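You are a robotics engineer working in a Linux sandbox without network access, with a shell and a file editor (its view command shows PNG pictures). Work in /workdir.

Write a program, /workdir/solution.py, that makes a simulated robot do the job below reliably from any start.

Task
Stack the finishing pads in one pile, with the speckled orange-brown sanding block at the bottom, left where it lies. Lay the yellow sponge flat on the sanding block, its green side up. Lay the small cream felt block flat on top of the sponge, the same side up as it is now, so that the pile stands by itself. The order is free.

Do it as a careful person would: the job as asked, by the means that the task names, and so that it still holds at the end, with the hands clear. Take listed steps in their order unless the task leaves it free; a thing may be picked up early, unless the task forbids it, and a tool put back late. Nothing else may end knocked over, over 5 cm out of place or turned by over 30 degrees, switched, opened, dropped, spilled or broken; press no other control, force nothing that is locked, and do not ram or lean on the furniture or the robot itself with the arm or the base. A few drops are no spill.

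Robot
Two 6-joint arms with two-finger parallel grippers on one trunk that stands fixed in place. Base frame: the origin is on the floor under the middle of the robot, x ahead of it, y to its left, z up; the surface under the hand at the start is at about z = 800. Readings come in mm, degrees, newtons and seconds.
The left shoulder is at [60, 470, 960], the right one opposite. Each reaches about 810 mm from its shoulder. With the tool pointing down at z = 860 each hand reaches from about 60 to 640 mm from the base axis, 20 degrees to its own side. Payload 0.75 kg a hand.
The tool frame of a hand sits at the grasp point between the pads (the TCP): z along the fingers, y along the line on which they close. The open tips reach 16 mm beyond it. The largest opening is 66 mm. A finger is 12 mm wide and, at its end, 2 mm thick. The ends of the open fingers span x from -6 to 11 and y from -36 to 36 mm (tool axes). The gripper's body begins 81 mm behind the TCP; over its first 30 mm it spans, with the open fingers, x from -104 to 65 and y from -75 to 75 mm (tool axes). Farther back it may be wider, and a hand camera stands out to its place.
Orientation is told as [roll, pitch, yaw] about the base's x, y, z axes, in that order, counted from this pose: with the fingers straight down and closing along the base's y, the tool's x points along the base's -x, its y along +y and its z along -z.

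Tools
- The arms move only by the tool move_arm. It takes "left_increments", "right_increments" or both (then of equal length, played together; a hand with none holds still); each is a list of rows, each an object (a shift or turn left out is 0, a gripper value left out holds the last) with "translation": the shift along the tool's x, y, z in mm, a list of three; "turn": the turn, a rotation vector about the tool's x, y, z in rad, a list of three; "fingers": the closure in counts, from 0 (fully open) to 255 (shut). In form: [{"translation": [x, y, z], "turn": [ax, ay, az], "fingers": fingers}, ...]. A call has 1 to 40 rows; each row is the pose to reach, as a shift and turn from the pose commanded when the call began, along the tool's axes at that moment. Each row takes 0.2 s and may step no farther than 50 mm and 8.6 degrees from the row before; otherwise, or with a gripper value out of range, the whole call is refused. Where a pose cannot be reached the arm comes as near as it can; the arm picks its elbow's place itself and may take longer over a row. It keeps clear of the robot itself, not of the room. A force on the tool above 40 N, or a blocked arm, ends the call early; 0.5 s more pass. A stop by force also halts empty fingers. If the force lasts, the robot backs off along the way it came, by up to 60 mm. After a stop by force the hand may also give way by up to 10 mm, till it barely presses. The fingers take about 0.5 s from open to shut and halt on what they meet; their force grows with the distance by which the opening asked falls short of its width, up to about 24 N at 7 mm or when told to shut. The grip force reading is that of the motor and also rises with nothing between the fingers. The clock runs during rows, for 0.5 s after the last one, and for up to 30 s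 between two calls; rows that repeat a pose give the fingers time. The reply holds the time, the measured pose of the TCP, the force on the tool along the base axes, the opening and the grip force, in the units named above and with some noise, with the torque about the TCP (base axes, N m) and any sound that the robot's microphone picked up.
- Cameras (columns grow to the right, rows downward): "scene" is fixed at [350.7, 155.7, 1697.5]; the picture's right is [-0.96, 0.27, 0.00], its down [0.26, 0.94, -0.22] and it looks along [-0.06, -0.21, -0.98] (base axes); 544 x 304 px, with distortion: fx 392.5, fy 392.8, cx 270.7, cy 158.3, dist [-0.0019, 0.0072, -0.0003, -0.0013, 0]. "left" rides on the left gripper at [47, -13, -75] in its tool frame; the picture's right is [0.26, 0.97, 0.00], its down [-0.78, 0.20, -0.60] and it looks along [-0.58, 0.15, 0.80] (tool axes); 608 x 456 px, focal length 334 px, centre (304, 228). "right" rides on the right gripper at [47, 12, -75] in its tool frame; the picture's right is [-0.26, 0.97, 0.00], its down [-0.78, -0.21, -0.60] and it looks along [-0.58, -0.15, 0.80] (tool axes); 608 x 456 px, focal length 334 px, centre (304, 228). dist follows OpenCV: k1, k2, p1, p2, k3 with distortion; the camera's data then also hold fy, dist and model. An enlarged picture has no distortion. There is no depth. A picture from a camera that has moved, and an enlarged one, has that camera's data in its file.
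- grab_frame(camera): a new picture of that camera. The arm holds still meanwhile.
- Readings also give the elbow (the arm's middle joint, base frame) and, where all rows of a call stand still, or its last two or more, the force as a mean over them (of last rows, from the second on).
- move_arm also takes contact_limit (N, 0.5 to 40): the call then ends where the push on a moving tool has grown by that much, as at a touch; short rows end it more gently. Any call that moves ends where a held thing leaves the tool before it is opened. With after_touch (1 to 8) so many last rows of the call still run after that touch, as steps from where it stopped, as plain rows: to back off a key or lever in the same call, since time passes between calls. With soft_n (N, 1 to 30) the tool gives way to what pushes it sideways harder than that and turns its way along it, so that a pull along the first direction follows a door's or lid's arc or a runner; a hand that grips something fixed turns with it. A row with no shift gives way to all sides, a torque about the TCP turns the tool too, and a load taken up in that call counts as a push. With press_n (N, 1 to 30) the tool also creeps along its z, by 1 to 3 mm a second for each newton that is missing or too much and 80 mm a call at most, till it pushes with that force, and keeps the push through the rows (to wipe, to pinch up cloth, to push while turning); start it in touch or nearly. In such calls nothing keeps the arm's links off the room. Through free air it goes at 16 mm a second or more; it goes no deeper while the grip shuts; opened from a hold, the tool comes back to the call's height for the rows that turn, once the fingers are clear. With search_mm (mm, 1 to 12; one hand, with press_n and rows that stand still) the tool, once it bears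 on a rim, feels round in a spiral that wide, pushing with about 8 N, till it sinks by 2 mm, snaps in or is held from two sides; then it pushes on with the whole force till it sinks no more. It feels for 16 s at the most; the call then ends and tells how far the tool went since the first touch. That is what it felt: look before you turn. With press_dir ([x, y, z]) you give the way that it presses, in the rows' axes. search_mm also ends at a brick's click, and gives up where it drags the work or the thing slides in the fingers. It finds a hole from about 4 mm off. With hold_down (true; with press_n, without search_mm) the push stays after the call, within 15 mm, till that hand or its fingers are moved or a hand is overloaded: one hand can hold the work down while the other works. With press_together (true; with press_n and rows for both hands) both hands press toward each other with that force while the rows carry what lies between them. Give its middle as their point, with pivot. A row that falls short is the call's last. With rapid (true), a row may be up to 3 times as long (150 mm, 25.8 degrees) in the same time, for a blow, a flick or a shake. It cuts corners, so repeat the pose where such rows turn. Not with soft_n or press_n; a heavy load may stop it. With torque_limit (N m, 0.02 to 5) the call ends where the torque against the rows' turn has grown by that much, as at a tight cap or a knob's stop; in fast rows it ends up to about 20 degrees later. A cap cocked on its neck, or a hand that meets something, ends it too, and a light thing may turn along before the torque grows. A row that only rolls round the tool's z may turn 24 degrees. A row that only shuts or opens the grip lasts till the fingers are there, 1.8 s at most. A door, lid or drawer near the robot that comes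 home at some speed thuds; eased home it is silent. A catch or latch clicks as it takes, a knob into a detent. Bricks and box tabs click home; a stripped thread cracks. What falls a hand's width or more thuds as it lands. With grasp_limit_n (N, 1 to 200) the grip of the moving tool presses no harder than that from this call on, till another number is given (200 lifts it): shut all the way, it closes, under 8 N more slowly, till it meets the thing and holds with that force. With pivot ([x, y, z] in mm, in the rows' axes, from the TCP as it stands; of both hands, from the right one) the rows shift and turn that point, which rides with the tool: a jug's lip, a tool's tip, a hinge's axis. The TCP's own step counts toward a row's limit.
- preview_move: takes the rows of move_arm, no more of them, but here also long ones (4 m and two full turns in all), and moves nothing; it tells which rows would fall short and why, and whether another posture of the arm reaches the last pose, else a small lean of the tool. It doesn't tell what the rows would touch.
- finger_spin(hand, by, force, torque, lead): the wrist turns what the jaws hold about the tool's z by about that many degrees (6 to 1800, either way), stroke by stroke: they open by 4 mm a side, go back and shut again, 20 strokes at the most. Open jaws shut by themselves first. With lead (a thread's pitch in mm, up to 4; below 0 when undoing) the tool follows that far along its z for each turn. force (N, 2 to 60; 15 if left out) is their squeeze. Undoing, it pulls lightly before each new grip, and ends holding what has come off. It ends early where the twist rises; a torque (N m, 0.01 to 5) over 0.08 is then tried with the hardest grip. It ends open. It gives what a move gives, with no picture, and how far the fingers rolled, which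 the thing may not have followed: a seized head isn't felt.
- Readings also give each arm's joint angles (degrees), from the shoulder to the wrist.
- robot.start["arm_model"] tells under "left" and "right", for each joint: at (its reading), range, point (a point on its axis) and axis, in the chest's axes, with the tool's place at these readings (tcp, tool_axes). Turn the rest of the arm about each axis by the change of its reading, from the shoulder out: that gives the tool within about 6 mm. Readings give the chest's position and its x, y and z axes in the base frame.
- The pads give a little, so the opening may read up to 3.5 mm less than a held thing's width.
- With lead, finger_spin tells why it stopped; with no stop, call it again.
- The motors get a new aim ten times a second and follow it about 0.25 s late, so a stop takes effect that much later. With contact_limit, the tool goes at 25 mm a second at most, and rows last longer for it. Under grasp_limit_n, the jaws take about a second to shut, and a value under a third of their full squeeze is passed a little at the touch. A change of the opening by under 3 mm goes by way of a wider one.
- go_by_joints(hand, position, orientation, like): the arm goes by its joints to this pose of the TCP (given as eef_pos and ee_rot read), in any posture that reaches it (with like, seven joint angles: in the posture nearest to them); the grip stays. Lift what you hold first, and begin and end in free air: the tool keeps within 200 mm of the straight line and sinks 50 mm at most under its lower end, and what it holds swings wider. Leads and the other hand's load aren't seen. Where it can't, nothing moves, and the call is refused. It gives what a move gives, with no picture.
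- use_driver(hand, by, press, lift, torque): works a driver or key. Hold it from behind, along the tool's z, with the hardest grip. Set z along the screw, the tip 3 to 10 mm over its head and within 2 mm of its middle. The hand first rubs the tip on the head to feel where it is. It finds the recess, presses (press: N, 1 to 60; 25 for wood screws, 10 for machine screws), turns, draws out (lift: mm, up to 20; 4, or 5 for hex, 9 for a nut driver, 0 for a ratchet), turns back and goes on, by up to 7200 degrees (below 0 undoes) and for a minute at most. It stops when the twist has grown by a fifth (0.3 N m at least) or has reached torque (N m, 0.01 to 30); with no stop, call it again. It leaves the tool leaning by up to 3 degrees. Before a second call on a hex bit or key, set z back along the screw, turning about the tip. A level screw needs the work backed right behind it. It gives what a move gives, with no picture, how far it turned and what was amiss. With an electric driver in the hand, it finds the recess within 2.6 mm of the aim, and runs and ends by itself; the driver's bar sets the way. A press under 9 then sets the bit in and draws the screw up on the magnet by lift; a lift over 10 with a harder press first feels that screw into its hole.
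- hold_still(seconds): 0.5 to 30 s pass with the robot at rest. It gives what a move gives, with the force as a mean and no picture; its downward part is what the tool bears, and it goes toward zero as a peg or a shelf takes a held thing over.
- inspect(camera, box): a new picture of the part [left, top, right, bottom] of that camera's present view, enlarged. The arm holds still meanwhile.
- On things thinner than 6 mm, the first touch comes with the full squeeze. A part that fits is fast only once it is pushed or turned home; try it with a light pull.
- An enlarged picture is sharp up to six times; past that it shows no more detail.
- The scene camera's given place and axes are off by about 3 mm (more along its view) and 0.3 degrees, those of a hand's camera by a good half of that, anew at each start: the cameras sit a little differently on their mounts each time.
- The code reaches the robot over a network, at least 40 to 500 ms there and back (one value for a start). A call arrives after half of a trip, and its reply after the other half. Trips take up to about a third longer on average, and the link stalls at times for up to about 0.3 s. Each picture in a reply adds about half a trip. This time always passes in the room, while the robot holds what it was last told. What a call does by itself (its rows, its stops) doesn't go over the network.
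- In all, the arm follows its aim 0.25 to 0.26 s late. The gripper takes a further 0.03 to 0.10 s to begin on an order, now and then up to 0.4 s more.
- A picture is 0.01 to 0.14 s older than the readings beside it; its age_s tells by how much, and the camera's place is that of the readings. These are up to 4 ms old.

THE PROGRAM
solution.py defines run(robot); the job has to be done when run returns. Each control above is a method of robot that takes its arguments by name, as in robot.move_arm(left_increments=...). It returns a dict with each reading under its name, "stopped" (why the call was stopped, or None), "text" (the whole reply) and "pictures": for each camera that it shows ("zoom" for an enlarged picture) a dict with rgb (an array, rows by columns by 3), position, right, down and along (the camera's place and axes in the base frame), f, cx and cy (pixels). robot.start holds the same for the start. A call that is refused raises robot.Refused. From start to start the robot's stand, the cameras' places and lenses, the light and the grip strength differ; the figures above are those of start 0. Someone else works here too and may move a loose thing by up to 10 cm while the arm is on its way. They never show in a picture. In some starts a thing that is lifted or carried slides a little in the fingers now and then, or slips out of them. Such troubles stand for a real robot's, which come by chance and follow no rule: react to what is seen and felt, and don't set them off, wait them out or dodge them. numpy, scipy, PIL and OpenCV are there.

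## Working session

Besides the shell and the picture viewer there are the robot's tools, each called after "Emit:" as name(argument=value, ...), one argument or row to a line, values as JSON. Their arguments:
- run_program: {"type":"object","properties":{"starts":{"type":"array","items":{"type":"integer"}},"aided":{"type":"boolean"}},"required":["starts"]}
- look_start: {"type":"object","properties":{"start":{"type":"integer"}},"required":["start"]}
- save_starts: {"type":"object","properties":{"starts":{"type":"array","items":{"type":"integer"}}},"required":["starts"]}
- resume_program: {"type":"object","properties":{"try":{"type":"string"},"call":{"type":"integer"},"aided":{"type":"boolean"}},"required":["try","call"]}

Start 0 reads:
t: 0.0
left_eef_pos: [336.5, 109.6, 982.5]
left_ee_rot: [0.5, 0.4, 0.0]
left_ft_force: [0.7, 0.0, 0.0]
left_moment: [0.06, 0.05, -0.03]
left_width: 65.9
left_grip_force: 0.0
left_joint angles: [52.5, 20.1, 0.0, 77.4, 0.1, 83.2, 52.4]
left_elbow: [157.3, 344.6, 1220.5]
right_eef_pos: [310.0, -170.5, 1090.4]
right_ee_rot: [-0.5, 0.4, 0.1]
right_ft_force: [1.1, 0.2, 0.2]
right_moment: [0.01, 0.01, -0.02]
right_width: 66.1
right_grip_force: 0.1
right_joint angles: [50.2, 6.8, 0.0, 75.6, 0.0, 98.2, 50.0]
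right_elbow: [120.0, -396.1, 1252.0]
chest position: [-0.0, 0.1, 959.8]
chest axes: [[1.0, -0.0002, 0.0], [0.0002, 1.0, 0.0], [0.0, 0.0, 1.0]]
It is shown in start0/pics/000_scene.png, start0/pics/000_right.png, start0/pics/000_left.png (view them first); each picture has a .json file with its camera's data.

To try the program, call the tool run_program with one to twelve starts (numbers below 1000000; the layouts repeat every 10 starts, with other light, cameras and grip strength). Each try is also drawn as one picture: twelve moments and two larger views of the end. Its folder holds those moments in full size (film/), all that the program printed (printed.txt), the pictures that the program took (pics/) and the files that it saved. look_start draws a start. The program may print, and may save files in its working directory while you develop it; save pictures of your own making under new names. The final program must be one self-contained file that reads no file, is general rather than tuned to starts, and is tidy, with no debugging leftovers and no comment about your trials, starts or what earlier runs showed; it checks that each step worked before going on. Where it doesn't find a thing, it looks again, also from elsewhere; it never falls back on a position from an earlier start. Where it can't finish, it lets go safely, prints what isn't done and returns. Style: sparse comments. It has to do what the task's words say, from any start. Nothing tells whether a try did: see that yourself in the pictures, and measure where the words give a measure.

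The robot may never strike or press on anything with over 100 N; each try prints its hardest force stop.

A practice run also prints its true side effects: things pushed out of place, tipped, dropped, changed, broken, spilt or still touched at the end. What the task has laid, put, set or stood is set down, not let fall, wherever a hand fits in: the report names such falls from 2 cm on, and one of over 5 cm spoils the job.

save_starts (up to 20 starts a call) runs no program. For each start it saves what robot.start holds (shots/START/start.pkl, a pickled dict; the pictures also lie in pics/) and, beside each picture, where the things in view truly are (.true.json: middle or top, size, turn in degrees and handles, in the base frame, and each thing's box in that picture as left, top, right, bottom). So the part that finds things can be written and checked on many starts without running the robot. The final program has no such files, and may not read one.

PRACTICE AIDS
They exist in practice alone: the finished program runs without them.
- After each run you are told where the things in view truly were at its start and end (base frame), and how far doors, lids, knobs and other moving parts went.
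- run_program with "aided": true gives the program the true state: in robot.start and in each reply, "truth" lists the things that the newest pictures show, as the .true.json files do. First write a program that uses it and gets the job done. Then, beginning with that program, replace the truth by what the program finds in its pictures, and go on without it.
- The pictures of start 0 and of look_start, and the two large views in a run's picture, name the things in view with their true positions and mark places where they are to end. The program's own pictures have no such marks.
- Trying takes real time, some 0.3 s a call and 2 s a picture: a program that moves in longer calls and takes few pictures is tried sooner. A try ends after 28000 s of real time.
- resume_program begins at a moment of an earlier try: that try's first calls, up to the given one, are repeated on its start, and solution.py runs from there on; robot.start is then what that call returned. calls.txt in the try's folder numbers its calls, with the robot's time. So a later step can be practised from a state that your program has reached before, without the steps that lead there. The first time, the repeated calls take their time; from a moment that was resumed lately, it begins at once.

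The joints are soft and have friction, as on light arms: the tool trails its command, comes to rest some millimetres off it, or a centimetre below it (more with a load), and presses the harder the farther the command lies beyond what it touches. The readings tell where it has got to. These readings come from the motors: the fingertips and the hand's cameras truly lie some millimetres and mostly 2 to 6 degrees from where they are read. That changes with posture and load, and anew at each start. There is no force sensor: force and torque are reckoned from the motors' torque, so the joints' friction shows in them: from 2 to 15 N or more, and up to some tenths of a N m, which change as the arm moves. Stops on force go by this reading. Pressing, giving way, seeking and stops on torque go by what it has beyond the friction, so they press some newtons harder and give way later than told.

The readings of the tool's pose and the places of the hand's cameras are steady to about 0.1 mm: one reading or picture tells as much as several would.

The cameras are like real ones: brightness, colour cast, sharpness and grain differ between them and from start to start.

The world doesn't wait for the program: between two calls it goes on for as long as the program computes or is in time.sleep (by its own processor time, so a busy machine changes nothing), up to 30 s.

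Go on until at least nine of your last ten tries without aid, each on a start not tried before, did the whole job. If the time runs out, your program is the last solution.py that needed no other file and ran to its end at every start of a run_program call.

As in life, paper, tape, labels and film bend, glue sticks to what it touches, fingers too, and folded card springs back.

```bash
cd /workdir; ls -laR . | head -50; cat start0/pics/*.json; nproc; python3 -V
```

```text
.:
total 16
drwxr-xr-x  4 agent agent 4096 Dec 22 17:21 .
drwxr-xr-x 22 root  root  4096 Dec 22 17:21 ..
drwxr-xr-x  2 agent agent 4096 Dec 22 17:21 pics
drwxr-xr-x  3 agent agent 4096 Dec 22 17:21 start0

./pics:
total 8
drwxr-xr-x 2 agent agent 4096 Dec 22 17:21 .
drwxr-xr-x 4 agent agent 4096 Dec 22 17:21 ..

./start0:
total 12
drwxr-xr-x 3 agent agent 4096 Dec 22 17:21 .
drwxr-xr-x 4 agent agent 4096 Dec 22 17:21 ..
drwxr-xr-x 2 agent agent 4096 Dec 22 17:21 pics

./start0/pics:
total 1120
drwxr-xr-x 2 agent agent   4096 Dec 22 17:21 .
drwxr-xr-x 3 agent agent   4096 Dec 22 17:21 ..
-rw-r--r-- 1 agent agent    194 Jan  1  1970 000_left.json
-rw-r--r-- 1 agent agent 425546 Jan  1  1970 000_left.png
-rw-r--r-- 1 agent agent    199 Jan  1  1970 000_right.json
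-rw-r--r-- 1 agent agent 444063 Jan  1  1970 000_right.png
-rw-r--r-- 1 agent agent    276 Jan  1  1970 000_scene.json
-rw-r--r-- 1 agent agent 251548 Jan  1  1970 000_scene.png
{"position": [290.9, 95.7, 1058.2], "right": [-0.2541, 0.9672, 0.0113], "down": [0.7802, 0.198, 0.5934], "along": [0.5716, 0.1596, -0.8049], "f": 333.9, "cx": 304.0, "cy": 228.0, "age_s": 0.021}{"position": [263.4, -157.9, 1166.0], "right": [0.2551, 0.9668, -0.0087], "down": [0.7792, -0.2002, 0.5939], "along": [0.5725, -0.1583, -0.8044], "f": 333.9, "cx": 304.0, "cy": 228.0, "age_s": 0.031}{"position": [350.7, 155.7, 1697.5], "right": [-0.9631, 0.2691, 0.0], "down": [0.2627, 0.9404, -0.2158], "along": [-0.0581, -0.2079, -0.9764], "f": 392.5, "cx": 270.7, "cy": 158.3, "fy": 392.8, "dist": [-0.0019, 0.0072, -0.0003, -0.0013, 0], "model": "radial", "age_s": 0.036}2
Python 3.13.15
```

View /workdir/start0/pics/000_scene.png

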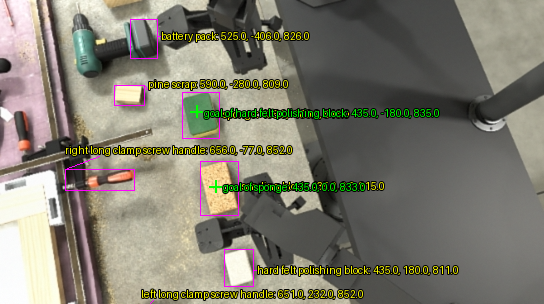

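View /workdir/start0/pics/000_left.png

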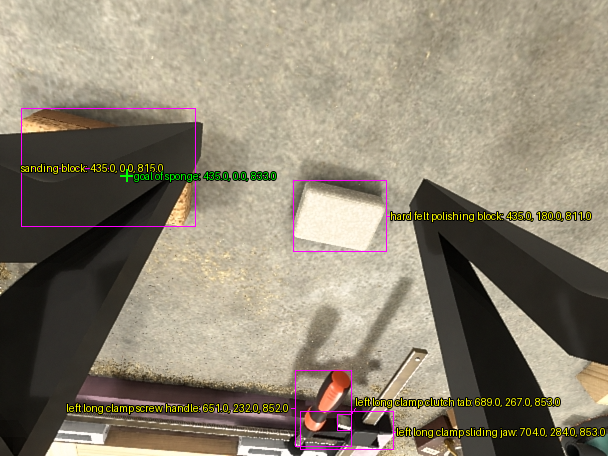

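View /workdir/start0/pics/000_right.png

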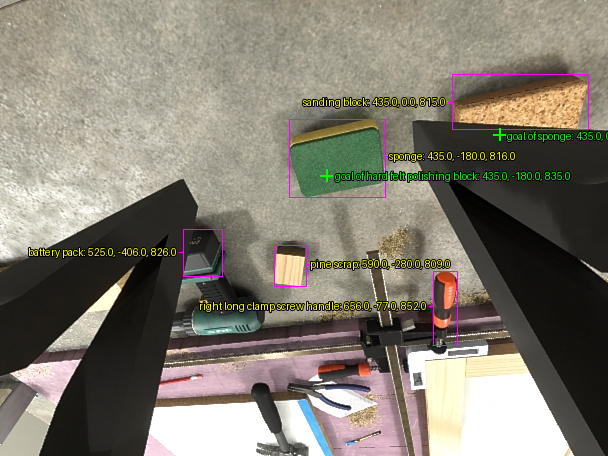

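Emit:
save_starts(
  starts=[0,1,2,3,4,5,6,7,8,9,10,11,12,13,14,15,16,17,18,19],
)

```text
shots/0: start.pkl, pics/000_scene.true.json, pics/000_right.true.json, pics/000_left.true.json
shots/1: start.pkl, pics/000_scene.true.json, pics/000_right.true.json, pics/000_left.true.json
shots/2: start.pkl, pics/000_scene.true.json, pics/000_right.true.json, pics/000_left.true.json
shots/3: start.pkl, pics/000_scene.true.json, pics/000_right.true.json, pics/000_left.true.json
shots/4: start.pkl, pics/000_scene.true.json, pics/000_right.true.json, pics/000_left.true.json
shots/5: start.pkl, pics/000_scene.true.json, pics/000_right.true.json, pics/000_left.true.json
shots/6: start.pkl, pics/000_scene.true.json, pics/000_right.true.json, pics/000_left.true.json
shots/7: start.pkl, pics/000_scene.true.json, pics/000_right.true.json, pics/000_left.true.json
shots/8: start.pkl, pics/000_scene.true.json, pics/000_right.true.json, pics/000_left.true.json
shots/9: start.pkl, pics/000_scene.true.json, pics/000_right.true.json, pics/000_left.true.json
shots/10: start.pkl, pics/000_scene.true.json, pics/000_right.true.json, pics/000_left.true.json
shots/11: start.pkl, pics/000_scene.true.json, pics/000_right.true.json, pics/000_left.true.json
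shots/12: start.pkl, pics/000_scene.true.json, pics/000_right.true.json, pics/000_left.true.json
shots/13: start.pkl, pics/000_scene.true.json, pics/000_right.true.json, pics/000_left.true.json
shots/14: start.pkl, pics/000_scene.true.json, pics/000_right.true.json, pics/000_left.true.json
shots/15: start.pkl, pics/000_scene.true.json, pics/000_right.true.json, pics/000_left.true.json
shots/16: start.pkl, pics/000_scene.true.json, pics/000_right.true.json, pics/000_left.true.json
shots/17: start.pkl, pics/000_scene.true.json, pics/000_right.true.json, pics/000_left.true.json
shots/18: start.pkl, pics/000_scene.true.json, pics/000_right.true.json, pics/000_left.true.json
shots/19: start.pkl, pics/000_scene.true.json, pics/000_right.true.json, pics/000_left.true.json
```

```bash
cd /workdir; ls shots/0 shots/0/pics; cat shots/0/pics/000_scene.true.json; echo; python3 -c "
import pickle,numpy as np
s=pickle.load(open('shots/0/start.pkl','rb'))
for k,v in s.items():
    if k=='pictures':
        for c,p in v.items(): print(c,{a:(b.shape if a=='rgb' else b) for a,b in p.items()})
    else: print(k,repr(v))
"
python3 -c "import cv2,scipy,numpy;print(cv2.__version__,scipy.__version__,numpy.__version__)"; pip list 2>/dev/null
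```

```text
shots/0:
pics
start.pkl

shots/0/pics:
000_left.json
000_left.png
000_left.true.json
000_right.json
000_right.png
000_right.true.json
000_scene.json
000_scene.png
000_scene.true.json
{"time_s": 0.0, "things": [{"name": "sponge", "centre": [435.0, -180.0, 816.0], "corners": [[465.0, -225.0, 803.0], [465.0, -135.0, 803.0], [405.0, -135.0, 803.0], [405.0, -225.0, 829.0]], "top_z": 832.0, "box": [182, 92, 219, 138]}, {"name": "sanding block", "centre": [435.0, 0.0, 815.0], "size": [110.0, 62.0, 30.0], "yaw": -90.0, "tilt": 0, "foot_top_z": [800.0, 830.0], "box": [200, 161, 238, 215]}, {"name": "hard felt polishing block", "centre": [435.0, 180.0, 811.0], "size": [70.0, 50.0, 22.0], "yaw": -90.0, "tilt": 0, "foot_top_z": [800.0, 822.0], "box": [224, 249, 253, 286]}, {"name": "left long clamp screw handle", "centre": [651.0, 232.0, 852.0], "handles": [[632.0, 233.0, 852.0]], "moves": "turns", "axis": [1.0, -0.06, 0.0], "pivot": [642.0, 233.0, 852.0], "now": 0.0, "shut_open": [-3888.0, 216.0], "box": [141, 312, 165, 317]}, {"name": "right long clamp screw handle", "centre": [656.0, -77.0, 852.0], "handles": [[636.0, -76.0, 852.0]], "moves": "turns", "axis": [1.0, -0.07, 0.0], "pivot": [646.0, -77.0, 852.0], "now": -0.0, "shut_open": [-3024.0, 1080.0], "box": [65, 169, 134, 190]}, {"name": "left long clamp clutch tab", "centre": [689.0, 267.0, 853.0], "moves": "turns", "axis": [0.0, 0.0, 1.0], "pivot": [692.0, 309.0, 853.0], "now": -0.0, "shut_open": [0.0, 9.0]}, {"name": "pine scrap", "centre": [590.0, -280.0, 809.0], "size": [60.0, 40.0, 19.0], "yaw": -20.0, "tilt": 0, "foot_top_z": [800.0, 819.0], "box": [114, 85, 144, 105]}, {"name": "battery pack", "centre": [525.0, -406.0, 826.0], "size": [78.0, 52.0, 40.0], "yaw": -90.0, "tilt": 90, "foot_top_z": [800.0, 852.0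], "box": [130, 19, 157, 58]}, {"name": "left long clamp sliding jaw", "centre": [704.0, 284.0, 853.0], "handles": [[702.0, 297.0, 865.0]], "moves": "slides", "axis": [-1.0, 0.01, 0.0], "now": 876.5, "shut_open": [68.0, 1000.0]}]}
stopped None
text 't: 0.0\nleft_eef_pos: [336.5, 109.6, 982.5]\nleft_ee_rot: [0.5, 0.4, 0.0]\nleft_ft_force: [0.7, 0.0, 0.0]\nleft_moment: [0.06, 0.05, -0.03]\nleft_width: 65.9\nleft_grip_force: 0.0\nleft_joint angles: [52.5, 20.1, 0.0, 77.4, 0.1, 83.2, 52.4]\nleft_elbow: [157.3, 344.6, 1220.5]\nright_eef_pos: [310.0, -170.5, 1090.4]\nright_ee_rot: [-0.5, 0.4, 0.1]\nright_ft_force: [1.1, 0.2, 0.2]\nright_moment: [0.01, 0.01, -0.02]\nright_width: 66.1\nright_grip_force: 0.1\nright_joint angles: [50.2, 6.8, 0.0, 75.6, 0.0, 98.2, 50.0]\nright_elbow: [120.0, -396.1, 1252.0]\nchest position: [-0.0, 0.1, 959.8]\nchest axes: [[1.0, -0.0002, 0.0], [0.0002, 1.0, 0.0], [0.0, 0.0, 1.0]]'
t 0.0
left_eef_pos [336.5, 109.6, 982.5]
left_ee_rot [0.5, 0.4, 0.0]
left_ft_force [0.7, 0.0, 0.0]
left_moment [0.06, 0.05, -0.03]
left_width 65.9
left_grip_force 0.0
left_joint angles [52.5, 20.1, 0.0, 77.4, 0.1, 83.2, 52.4]
left_elbow [157.3, 344.6, 1220.5]
right_eef_pos [310.0, -170.5, 1090.4]
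right_ee_rot [-0.5, 0.4, 0.1]
right_ft_force [1.1, 0.2, 0.2]
right_moment [0.01, 0.01, -0.02]
right_width 66.1
right_grip_force 0.1
right_joint angles [50.2, 6.8, 0.0, 75.6, 0.0, 98.2, 50.0]
right_elbow [120.0, -396.1, 1252.0]
chest position [-0.0, 0.1, 959.8]
chest axes [[1.0, -0.0002, 0.0], [0.0002, 1.0, 0.0], [0.0, 0.0, 1.0]]
scene {'position': array([ 350.7,  155.7, 1697.5]), 'right': array([-0.9631,  0.2691,  0.    ]), 'down': array([ 0.2627,  0.9404, -0.2158]), 'along': array([-0.0581, -0.2079, -0.9764]), 'f': 392.5, 'cx': 270.7, 'cy': 158.3, 'fy': 392.8, 'dist': array([-0.0019,  0.0072, -0.0003, -0.0013,  0.    ]), 'model': 'radial', 'age_s': 0.036, 'rgb': (304, 544, 3)}
right {'position': array([ 263.4, -157.9, 1166. ]), 'right': array([ 0.2551,  0.9668, -0.0087]), 'down': array([ 0.7792, -0.2002,  0.5939]), 'along': array([ 0.5725, -0.1583, -0.8044]), 'f': 333.9, 'cx': 304.0, 'cy': 228.0, 'age_s': 0.031, 'rgb': (456, 608, 3)}
left {'position': array([ 290.9,   95.7, 1058.2]), 'right': array([-0.2541,  0.9672,  0.0113]), 'down': array([0.7802, 0.198 , 0.5934]), 'along': array([ 0.5716,  0.1596, -0.8049]), 'f': 333.9, 'cx': 304.0, 'cy': 228.0, 'age_s': 0.021, 'rgb': (456, 608, 3)}
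arm_model {'left': {'at': [52.49, 20.08, 0.0, 77.38, 0.07, 83.23, 52.39], 'range': [[-175.0, 175.0], [-104.0, 70.0], [0.0, 0.0], [2.0, 178.0], [-175.0, 175.0], [-105.0, 126.0], [-175.0, 175.0]], 'point': [[60.0, 470.0, -48.0], [60.0, 470.0, 0.0], [60.0, 470.0, 0.0], [156.8, 343.9, 261.3], [277.5, 186.6, 235.3], [337.9, 108.0, 222.3], [337.1, 108.9, 117.6]], 'axis': [[0.0, 0.0, -1.0], [0.7932, 0.6089, 0.0], [0.0, 0.0, 0.0], [0.7932, 0.6089, 0.0], [-0.6038, 0.7865, 0.1299], [0.7931, 0.6091, -0.0012], [0.0083, -0.0088, 0.9999]], 'slides': [False, False, False, False, False, False, False], 'tcp': [336.3, 109.7, 22.6], 'tool_axes': [[-1.0, 0.0006, 0.0075], [0.0007, 1.0, 0.0088], [-0.0075, 0.0088, -0.9999]]}, 'right': {'at': [50.15, 6.84, 0.0, 75.61, 0.0, 98.19, 49.98], 'range': [[-175.0, 175.0], [-104.0, 70.0], [0.0, 0.0], [2.0, 178.0], [-175.0, 175.0], [-105.0, 126.0], [-175.0, 175.0]], 'point': [[60.0, -470.0, -48.1], [60.0, -470.0, 0.0], [60.0, -470.0, 0.0], [120.8, -397.2, 290.8], [247.8, -244.9, 317.0], [311.3, -168.8, 330.2], [310.6, -169.7, 225.4]], 'axis': [[0.0, 0.0, 1.0], [-0.7678, 0.6407, 0.0], [0.0, 0.0, 0.0], [-0.7678, 0.6407, 0.0], [0.6352, 0.7611, 0.1314], [-0.7678, 0.6407, 0.0], [-0.0072, -0.0086, -0.9999]], 'slides': [False, False, False, False, False, False, False], 'tcp': [310.0, -170.6, 130.4], 'tool_axes': [[-1.0, -0.0021, 0.0065], [-0.0022, 1.0, -0.0086], [-0.0064, -0.0086, -0.9999]]}}
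4.12.0 1.16.1 2.3.5
```

```bash
cd /workdir; mkdir -p my; python3 -c "
import pickle,numpy as np,json
from PIL import Image
for g in range(2):
  ims=[pickle.load(open(f'shots/{i}/start.pkl','rb'))['pictures']['scene']['rgb'] for i in range(g*10,g*10+10)]
  print([i.shape for i in ims])
  ims+= [ims[0]*0]*2
  Image.fromarray(np.vstack([np.hstack(ims[r*3:r*3+3]) for r in range(4)])).save(f'my/scenes{g}.png')
for i in range(20):
  s=pickle.load(open(f'shots/{i}/start.pkl','rb'))
  print(i,s['left_eef_pos'],s['right_eef_pos'],s['pictures']['scene']['position'], s['chest position'])
  seen={}
  for c in ['scene','left','right']:
    t=json.load(open(f'shots/{i}/pics/000_{c}.true.json'))
    for o in (t if isinstance(t,list) else t.get('things',t)):
      seen.setdefault(o['name'],o)
  for n,o in seen.items():
    if any(k in n for k in ['sponge','sanding','felt']): print('   ',o)
"
```

```text
[(304, 544, 3), (304, 544, 3), (304, 544, 3), (304, 544, 3), (304, 544, 3), (304, 544, 3), (304, 544, 3), (304, 544, 3), (304, 544, 3), (304, 544, 3)]
[(304, 544, 3), (304, 544, 3), (304, 544, 3), (304, 544, 3), (304, 544, 3), (304, 544, 3), (304, 544, 3), (304, 544, 3), (304, 544, 3), (304, 544, 3)]
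0 [336.5, 109.6, 982.5] [310.0, -170.5, 1090.4] [ 350.7  155.7 1697.5] [-0.0, 0.1, 959.8]
    {'name': 'sponge', 'centre': [435.0, -180.0, 816.0], 'corners': [[465.0, -225.0, 803.0], [465.0, -135.0, 803.0], [405.0, -135.0, 803.0], [405.0, -225.0, 829.0]], 'top_z': 832.0, 'box': [182, 92, 219, 138]}
    {'name': 'sanding block', 'centre': [435.0, 0.0, 815.0], 'size': [110.0, 62.0, 30.0], 'yaw': -90.0, 'tilt': 0, 'foot_top_z': [800.0, 830.0], 'box': [200, 161, 238, 215]}
    {'name': 'hard felt polishing block', 'centre': [435.0, 180.0, 811.0], 'size': [70.0, 50.0, 22.0], 'yaw': -90.0, 'tilt': 0, 'foot_top_z': [800.0, 822.0], 'box': [224, 249, 253, 286]}
1 [338.9, 102.7, 1016.1] [340.8, -243.3, 1063.1] [ 555.8   96.8 1678.9] [-0.1, 0.0, 960.0]
    {'name': 'sponge', 'centre': [485.0, -230.0, 816.0], 'corners': [[515.0, -275.0, 803.0], [515.0, -185.0, 803.0], [455.0, -185.0, 803.0], [455.0, -275.0, 829.0]], 'top_z': 832.0, 'box': [186, 132, 229, 178]}
    {'name': 'sanding block', 'centre': [485.0, -50.0, 815.0], 'size': [110.0, 62.0, 30.0], 'yaw': -90.0, 'tilt': 0, 'foot_top_z': [800.0, 830.0], 'box': [229, 186, 279, 239]}
    {'name': 'hard felt polishing block', 'centre': [485.0, 130.0, 811.0], 'size': [70.0, 50.0, 22.0], 'yaw': -90.0, 'tilt': 0, 'foot_top_z': [800.0, 822.0], 'box': [286, 257, 323, 295]}
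2 [347.3, 68.5, 981.5] [457.7, -333.4, 1025.3] [ 357.  -221.1 1710.2] [0.0, 0.1, 959.8]
    {'name': 'sponge', 'centre': [435.0, -230.0, 816.0], 'corners': [[465.0, -275.0, 803.0], [465.0, -185.0, 803.0], [405.0, -185.0, 803.0], [405.0, -275.0, 829.0]], 'top_z': 832.0, 'box': [282, 233, 315, 277]}
    {'name': 'sanding block', 'centre': [435.0, -50.0, 815.0], 'size': [110.0, 62.0, 30.0], 'yaw': -90.0, 'tilt': 0, 'foot_top_z': [800.0, 830.0], 'box': [297, 162, 330, 209]}
    {'name': 'hard felt polishing block', 'centre': [435.0, 130.0, 811.0], 'size': [70.0, 50.0, 22.0], 'yaw': -90.0, 'tilt': 0, 'foot_top_z': [800.0, 822.0], 'box': [316, 109, 338, 137]}
3 [332.4, 123.5, 1025.0] [316.1, -160.1, 1056.2] [ 376.9   72.6 1709.8] [-0.1, -0.1, 960.1]
    {'name': 'sponge', 'centre': [435.0, -180.0, 816.0], 'corners': [[465.0, -225.0, 803.0], [465.0, -135.0, 803.0], [405.0, -135.0, 803.0], [405.0, -225.0, 829.0]], 'top_z': 832.0, 'box': [148, 136, 196, 181]}
    {'name': 'sanding block', 'centre': [435.0, 0.0, 815.0], 'size': [110.0, 62.0, 30.0], 'yaw': -90.0, 'tilt': 0, 'foot_top_z': [800.0, 830.0], 'box': [205, 181, 258, 230]}
    {'name': 'hard felt polishing block', 'centre': [435.0, 180.0, 811.0], 'size': [70.0, 50.0, 22.0], 'yaw': -90.0, 'tilt': 0, 'foot_top_z': [800.0, 822.0], 'box': [281, 241, 310, 271]}
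4 [339.8, 97.1, 982.1] [410.1, -322.3, 1039.3] [ 444.9 -158.8 1711.8] [-0.0, -0.1, 960.1]
    {'name': 'sponge', 'centre': [485.0, -230.0, 816.0], 'corners': [[515.0, -275.0, 803.0], [515.0, -185.0, 803.0], [455.0, -185.0, 803.0], [455.0, -275.0, 829.0]], 'top_z': 832.0, 'box': [248, 234, 287, 280]}
    {'name': 'sanding block', 'centre': [485.0, -50.0, 815.0], 'size': [110.0, 62.0, 30.0], 'yaw': -90.0, 'tilt': 0, 'foot_top_z': [800.0, 830.0], 'box': [283, 173, 324, 220]}
    {'name': 'hard felt polishing block', 'centre': [485.0, 130.0, 811.0], 'size': [70.0, 50.0, 22.0], 'yaw': -90.0, 'tilt': 0, 'foot_top_z': [800.0, 822.0], 'box': [323, 126, 351, 156]}
5 [347.6, 65.0, 981.7] [375.3, -286.3, 1045.4] [ 446.4   35.5 2056.2] [-0.0, 0.1, 960.1]
    {'name': 'sponge', 'centre': [435.0, -230.0, 816.0], 'corners': [[465.0, -275.0, 803.0], [465.0, -185.0, 803.0], [405.0, -185.0, 803.0], [405.0, -275.0, 829.0]], 'top_z': 832.0, 'box': [177, 157, 215, 191]}
    {'name': 'sanding block', 'centre': [435.0, -50.0, 815.0], 'size': [110.0, 62.0, 30.0], 'yaw': -90.0, 'tilt': 0, 'foot_top_z': [800.0, 830.0], 'box': [228, 185, 271, 220]}
    {'name': 'hard felt polishing block', 'centre': [435.0, 130.0, 811.0], 'size': [70.0, 50.0, 22.0], 'yaw': -90.0, 'tilt': 0, 'foot_top_z': [800.0, 822.0], 'box': [290, 219, 318, 245]}
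6 [333.7, 119.1, 1019.3] [354.5, -221.9, 1037.5] [ 420.   130.3 1697.1] [0.1, -0.0, 960.1]
    {'name': 'sponge', 'centre': [435.0, -180.0, 816.0], 'corners': [[465.0, -225.0, 803.0], [465.0, -135.0, 803.0], [405.0, -135.0, 803.0], [405.0, -225.0, 829.0]], 'top_z': 832.0, 'box': [160, 129, 205, 175]}
    {'name': 'sanding block', 'centre': [435.0, 0.0, 815.0], 'size': [110.0, 62.0, 30.0], 'yaw': -90.0, 'tilt': 0, 'foot_top_z': [800.0, 830.0], 'box': [205, 182, 255, 235]}
    {'name': 'hard felt polishing block', 'centre': [435.0, 180.0, 811.0], 'size': [70.0, 50.0, 22.0], 'yaw': -90.0, 'tilt': 0, 'foot_top_z': [800.0, 822.0], 'box': [262, 251, 298, 289]}
7 [350.5, 51.5, 1036.3] [357.7, -216.8, 1044.2] [ 626.8 -168.  1664.5] [-0.2, 0.0, 960.0]
    {'name': 'sponge', 'centre': [485.0, -230.0, 816.0], 'corners': [[515.0, -275.0, 803.0], [515.0, -185.0, 803.0], [455.0, -185.0, 803.0], [455.0, -275.0, 829.0]], 'top_z': 832.0, 'box': [180, 225, 237, 276]}
    {'name': 'sanding block', 'centre': [485.0, -50.0, 815.0], 'size': [110.0, 62.0, 30.0], 'yaw': -90.0, 'tilt': 0, 'foot_top_z': [800.0, 830.0], 'box': [256, 180, 317, 233]}
    {'name': 'hard felt polishing block', 'centre': [485.0, 130.0, 811.0], 'size': [70.0, 50.0, 22.0], 'yaw': -90.0, 'tilt': 0, 'foot_top_z': [800.0, 822.0], 'box': [339, 148, 379, 182]}
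8 [342.8, 88.4, 1004.1] [396.6, -260.6, 1012.3] [ 693.6 -227.8 1990.3] [0.1, -0.0, 960.0]
    {'name': 'sponge', 'centre': [435.0, -230.0, 816.0], 'corners': [[465.0, -275.0, 803.0], [465.0, -185.0, 803.0], [405.0, -185.0, 803.0], [405.0, -275.0, 829.0]], 'top_z': 832.0, 'box': [210, 218, 243, 254]}
    {'name': 'sanding block', 'centre': [435.0, -50.0, 815.0], 'size': [110.0, 62.0, 30.0], 'yaw': -90.0, 'tilt': 0, 'foot_top_z': [800.0, 830.0], 'box': [257, 188, 300, 225]}
    {'name': 'hard felt polishing block', 'centre': [435.0, 130.0, 811.0], 'size': [70.0, 50.0, 22.0], 'yaw': -90.0, 'tilt': 0, 'foot_top_z': [800.0, 822.0], 'box': [318, 167, 347, 191]}
9 [281.8, 68.7, 1058.1] [360.0, -212.8, 1024.1] [ 608.3   28.7 1659.5] [0.1, 0.0, 960.0]
    {'name': 'sponge', 'centre': [435.0, -180.0, 816.0], 'corners': [[465.0, -225.0, 803.0], [465.0, -135.0, 803.0], [405.0, -135.0, 803.0], [405.0, -225.0, 829.0]], 'top_z': 832.0, 'box': [152, 206, 206, 246]}
    {'name': 'sanding block', 'centre': [435.0, 0.0, 815.0], 'size': [110.0, 62.0, 30.0], 'yaw': -90.0, 'tilt': 0, 'foot_top_z': [800.0, 830.0], 'box': [238, 219, 296, 259]}
    {'name': 'hard felt polishing block', 'centre': [435.0, 180.0, 811.0], 'size': [70.0, 50.0, 22.0], 'yaw': -90.0, 'tilt': 0, 'foot_top_z': [800.0, 822.0], 'box': [337, 237, 375, 267]}
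10 [272.6, 99.4, 1063.5] [364.5, -205.0, 1052.6] [ 619.8  -24.5 1655.4] [-0.1, 0.1, 960.3]
    {'name': 'sponge', 'centre': [435.0, -180.0, 816.0], 'corners': [[465.0, -225.0, 803.0], [465.0, -135.0, 803.0], [405.0, -135.0, 803.0], [405.0, -225.0, 829.0]], 'top_z': 832.0, 'box': [156, 228, 207, 267]}
    {'name': 'sanding block', 'centre': [435.0, 0.0, 815.0], 'size': [110.0, 62.0, 30.0], 'yaw': -90.0, 'tilt': 0, 'foot_top_z': [800.0, 830.0], 'box': [243, 220, 301, 258]}
    {'name': 'hard felt polishing block', 'centre': [435.0, 180.0, 811.0], 'size': [70.0, 50.0, 22.0], 'yaw': -90.0, 'tilt': 0, 'foot_top_z': [800.0, 822.0], 'box': [341, 217, 379, 245]}
11 [345.3, 77.3, 981.7] [335.3, -250.4, 1104.6] [ 578.9  -69.1 1688.7] [0.3, -0.0, 959.9]
    {'name': 'sponge', 'centre': [485.0, -230.0, 816.0], 'corners': [[515.0, -275.0, 803.0], [515.0, -185.0, 803.0], [455.0, -185.0, 803.0], [455.0, -275.0, 829.0]], 'top_z': 832.0, 'box': [163, 217, 213, 253]}
    {'name': 'sanding block', 'centre': [485.0, -50.0, 815.0], 'size': [110.0, 62.0, 30.0], 'yaw': -90.0, 'tilt': 0, 'foot_top_z': [800.0, 830.0], 'box': [248, 209, 304, 246]}
    {'name': 'hard felt polishing block', 'centre': [485.0, 130.0, 811.0], 'size': [70.0, 50.0, 22.0], 'yaw': -90.0, 'tilt': 0, 'foot_top_z': [800.0, 822.0], 'box': [342, 206, 380, 233]}
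12 [345.2, 76.4, 981.8] [435.6, -255.8, 1005.8] [ 342.5 -189.3 1705.1] [-0.0, 0.0, 960.0]
    {'name': 'sponge', 'centre': [435.0, -230.0, 816.0], 'corners': [[465.0, -275.0, 803.0], [465.0, -185.0, 803.0], [405.0, -185.0, 803.0], [405.0, -275.0, 829.0]], 'top_z': 832.0, 'box': [290, 242, 317, 284]}
    {'name': 'sanding block', 'centre': [435.0, -50.0, 815.0], 'size': [110.0, 62.0, 30.0], 'yaw': -90.0, 'tilt': 0, 'foot_top_z': [800.0, 830.0], 'box': [302, 165, 336, 214]}
    {'name': 'hard felt polishing block', 'centre': [435.0, 130.0, 811.0], 'size': [70.0, 50.0, 22.0], 'yaw': -90.0, 'tilt': 0, 'foot_top_z': [800.0, 822.0], 'box': [319, 106, 342, 137]}
13 [341.0, 96.5, 1007.5] [264.4, -119.8, 1083.5] [ 277.5  156.9 1696. ] [0.0, -0.2, 960.0]
    {'name': 'sponge', 'centre': [435.0, -180.0, 816.0], 'corners': [[465.0, -225.0, 803.0], [465.0, -135.0, 803.0], [405.0, -135.0, 803.0], [405.0, -225.0, 829.0]], 'top_z': 832.0, 'box': [235, 82, 268, 123]}
    {'name': 'sanding block', 'centre': [435.0, 0.0, 815.0], 'size': [110.0, 62.0, 30.0], 'yaw': -90.0, 'tilt': 0, 'foot_top_z': [800.0, 830.0], 'box': [216, 140, 248, 172]}
    {'name': 'hard felt polishing block', 'centre': [435.0, 180.0, 811.0], 'size': [70.0, 50.0, 22.0], 'yaw': -90.0, 'tilt': 0, 'foot_top_z': [800.0, 822.0], 'box': [193, 215, 219, 248]}
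14 [277.7, 84.5, 1071.0] [342.9, -239.6, 1062.1] [ 614.5 -144.6 1672.2] [-0.1, 0.1, 959.9]
    {'name': 'sponge', 'centre': [485.0, -230.0, 816.0], 'corners': [[515.0, -275.0, 803.0], [515.0, -185.0, 803.0], [455.0, -185.0, 803.0], [455.0, -275.0, 829.0]], 'top_z': 832.0, 'box': [174, 229, 230, 278]}
    {'name': 'sanding block', 'centre': [485.0, -50.0, 815.0], 'size': [110.0, 62.0, 30.0], 'yaw': -90.0, 'tilt': 0, 'foot_top_z': [800.0, 830.0], 'box': [253, 190, 314, 241]}
    {'name': 'hard felt polishing block', 'centre': [485.0, 130.0, 811.0], 'size': [70.0, 50.0, 22.0], 'yaw': -90.0, 'tilt': 0, 'foot_top_z': [800.0, 822.0], 'box': [339, 162, 379, 195]}
15 [352.0, 36.2, 980.9] [360.6, -210.6, 1016.0] [ 570.9   11.5 1674.5] [0.1, 0.1, 959.9]
    {'name': 'sponge', 'centre': [435.0, -230.0, 816.0], 'corners': [[465.0, -275.0, 803.0], [465.0, -185.0, 803.0], [405.0, -185.0, 803.0], [405.0, -275.0, 829.0]], 'top_z': 832.0, 'box': [158, 180, 213, 225]}
    {'name': 'sanding block', 'centre': [435.0, -50.0, 815.0], 'size': [110.0, 62.0, 30.0], 'yaw': -90.0, 'tilt': 0, 'foot_top_z': [800.0, 830.0], 'box': [235, 210, 296, 260]}
    {'name': 'hard felt polishing block', 'centre': [435.0, 130.0, 811.0], 'size': [70.0, 50.0, 22.0], 'yaw': -90.0, 'tilt': 0, 'foot_top_z': [800.0, 822.0], 'box': [328, 251, 369, 287]}
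16 [346.4, 74.6, 1013.4] [262.3, -123.8, 1089.5] [ 390.7  150.4 2052.5] [-0.0, 0.0, 960.1]
    {'name': 'sponge', 'centre': [435.0, -180.0, 816.0], 'corners': [[465.0, -225.0, 803.0], [465.0, -135.0, 803.0], [405.0, -135.0, 803.0], [405.0, -225.0, 829.0]], 'top_z': 832.0, 'box': [190, 116, 223, 153]}
    {'name': 'sanding block', 'centre': [435.0, 0.0, 815.0], 'size': [110.0, 62.0, 30.0], 'yaw': -90.0, 'tilt': 0, 'foot_top_z': [800.0, 830.0], 'box': [216, 166, 248, 195]}
    {'name': 'hard felt polishing block', 'centre': [435.0, 180.0, 811.0], 'size': [70.0, 50.0, 22.0], 'yaw': -90.0, 'tilt': 0, 'foot_top_z': [800.0, 822.0], 'box': [250, 228, 276, 257]}
17 [281.2, 71.4, 1059.2] [414.7, -268.9, 1015.2] [ 570.6 -107.3 1689.2] [-0.0, 0.1, 960.0]
    {'name': 'sponge', 'centre': [485.0, -230.0, 816.0], 'corners': [[515.0, -275.0, 803.0], [515.0, -185.0, 803.0], [455.0, -185.0, 803.0], [455.0, -275.0, 829.0]], 'top_z': 832.0, 'box': [170, 228, 224, 274]}
    {'name': 'sanding block', 'centre': [485.0, -50.0, 815.0], 'size': [110.0, 62.0, 30.0], 'yaw': -90.0, 'tilt': 0, 'foot_top_z': [800.0, 830.0], 'box': [248, 191, 308, 240]}
    {'name': 'hard felt polishing block', 'centre': [485.0, 130.0, 811.0], 'size': [70.0, 50.0, 22.0], 'yaw': -90.0, 'tilt': 0, 'foot_top_z': [800.0, 822.0], 'box': [335, 165, 374, 199]}
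18 [283.2, 62.3, 1072.4] [340.2, -244.2, 1069.6] [ 501.4  -59.5 1697.6] [0.0, 0.0, 959.8]
    {'name': 'sponge', 'centre': [435.0, -230.0, 816.0], 'corners': [[465.0, -275.0, 803.0], [465.0, -185.0, 803.0], [405.0, -185.0, 803.0], [405.0, -275.0, 829.0]], 'top_z': 832.0, 'box': [161, 216, 210, 252]}
    {'name': 'sanding block', 'centre': [435.0, -50.0, 815.0], 'size': [110.0, 62.0, 30.0], 'yaw': -90.0, 'tilt': 0, 'foot_top_z': [800.0, 830.0], 'box': [244, 209, 300, 244]}
    {'name': 'hard felt polishing block', 'centre': [435.0, 130.0, 811.0], 'size': [70.0, 50.0, 22.0], 'yaw': -90.0, 'tilt': 0, 'foot_top_z': [800.0, 822.0], 'box': [338, 205, 375, 232]}
19 [330.5, 128.2, 1030.9] [302.3, -184.5, 1096.2] [ 498.2 -105.  1688.9] [0.1, 0.0, 959.9]
    {'name': 'sponge', 'centre': [435.0, -180.0, 816.0], 'corners': [[465.0, -225.0, 803.0], [465.0, -135.0, 803.0], [405.0, -135.0, 803.0], [405.0, -225.0, 829.0]], 'top_z': 832.0, 'box': [206, 233, 254, 278]}
    {'name': 'sanding block', 'centre': [435.0, 0.0, 815.0], 'size': [110.0, 62.0, 30.0], 'yaw': -90.0, 'tilt': 0, 'foot_top_z': [800.0, 830.0], 'box': [269, 190, 321, 237]}
    {'name': 'hard felt polishing block', 'centre': [435.0, 180.0, 811.0], 'size': [70.0, 50.0, 22.0], 'yaw': -90.0, 'tilt': 0, 'foot_top_z': [800.0, 822.0], 'box': [338, 158, 372, 190]}
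```

View /workdir/my/scenes0.png

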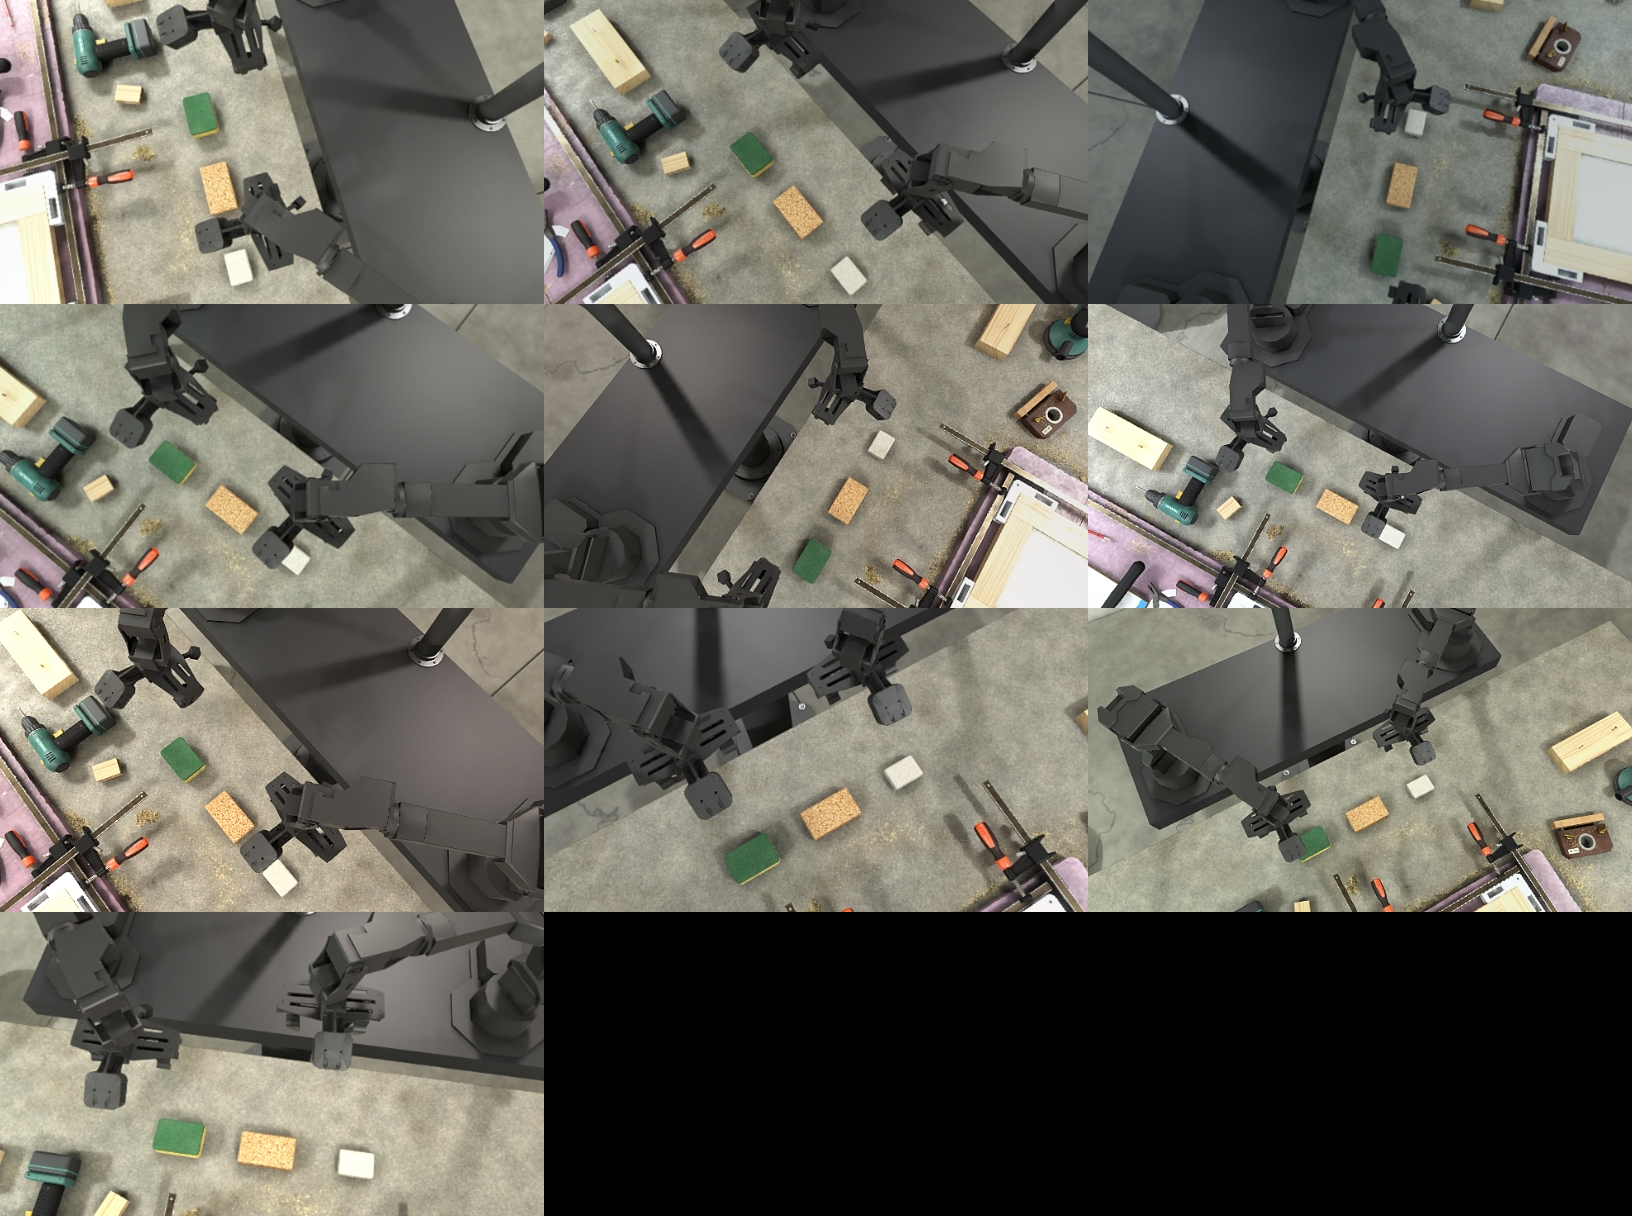

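View /workdir/my/scenes1.png

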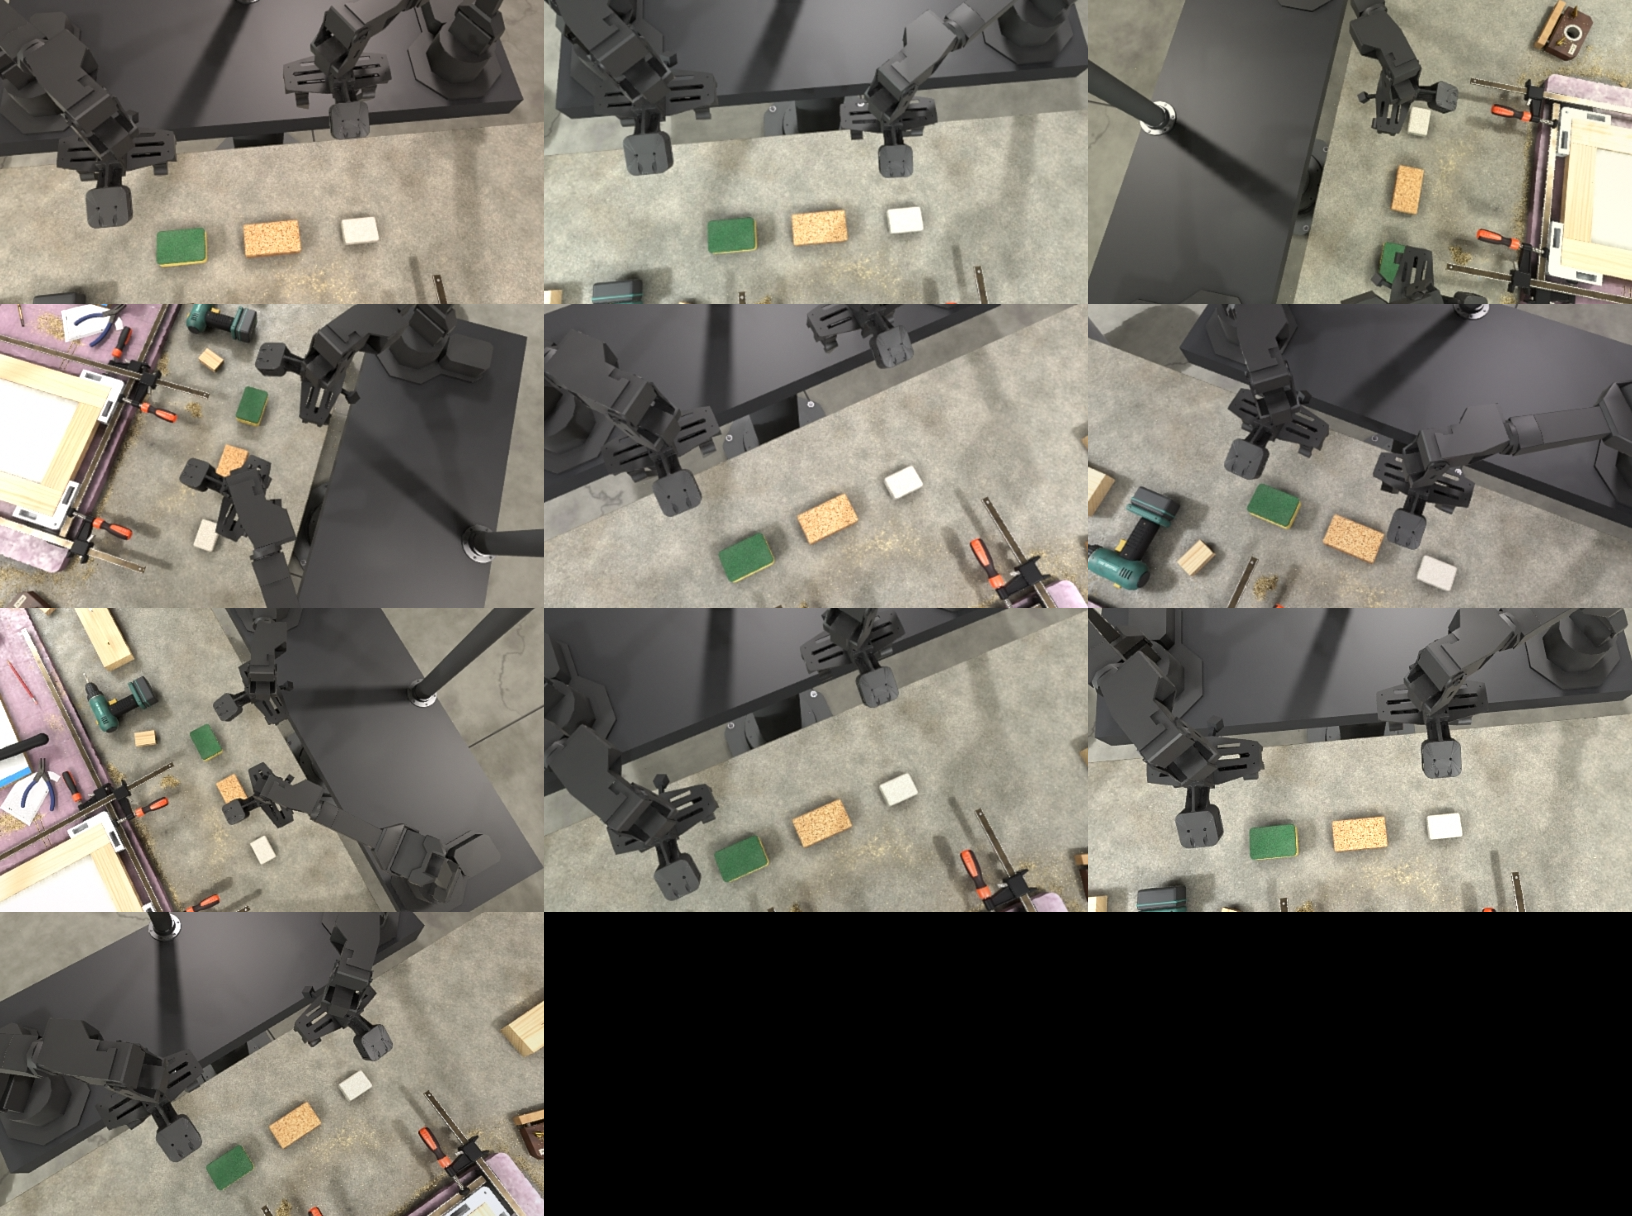

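```bash
cd /workdir; cat > solution.py <<'EOF'
import numpy as np, pickle
from scipy.spatial.transform import Rotation as Rot
R0=np.diag([-1.,1,-1])
def rot(rpy): return Rot.from_euler('xyz',rpy,degrees=True).as_matrix()@R0
def run(robot):
    log=[]
    s=robot.start
    cmd={h:[np.array(s[h+'_eef_pos']),rot(s[h+'_ee_rot'])] for h in('left','right')}
    T={t['name']:t for t in (s['truth'] if isinstance(s['truth'],list) else s['truth']['things'])}
    print(T)
    def rows(h,p,R,n,**k):
        p0,Rc=cmd[h]
        d=Rc.T@(np.array(p)-p0); w=Rot.from_matrix(Rc.T@R).as_rotvec()
        cmd[h]=[np.array(p,float),R]
        return [dict(translation=list(d*(i+1)/n),turn=list(w*(i+1)/n),**k) for i in range(n)]
    def go(n,**tg):
        r=robot.move_arm(**{h+'_increments':rows(h,p,R,n) for h,(p,R) in tg.items()})
        for h,(p,R) in tg.items():
            print(h,'cmd',np.round(p,1),'got',r[h+'_eef_pos'],r[h+'_ee_rot'],r[h+'_ft_force'],r['t'],list(r['pictures']))
        log.append(r); return r
    sp=np.array(T['sponge']['centre']); fe=np.array(T['hard felt polishing block']['centre'])
    r=go(16,right=([sp[0],sp[1]-60,1000],rot([0,0,90])),left=([fe[0],fe[1]+60,1000],rot([0,0,-90])))
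    print(r['text'])
    for dy,z in((30,940),(10,900),(0,875),(0,860)):
        r=go(5,right=([sp[0],sp[1]-dy,z],rot([0,0,90])),left=([fe[0],fe[1]+dy,z-10],rot([0,0,-90])))
    r=robot.hold_still(seconds=1); print(r['text'])
    r=robot.grab_frame(camera='right'); log.append(r); print(r['text'])
    r=robot.inspect(camera='scene',box=[170,80,270,180]); log.append(r); print(r['text'],{k:(v if k!='rgb' else v.shape) for k,v in r['pictures']['zoom'].items()})
    pickle.dump(log,open('log.pkl','wb'))
EOF
```

```text
(no output)
```

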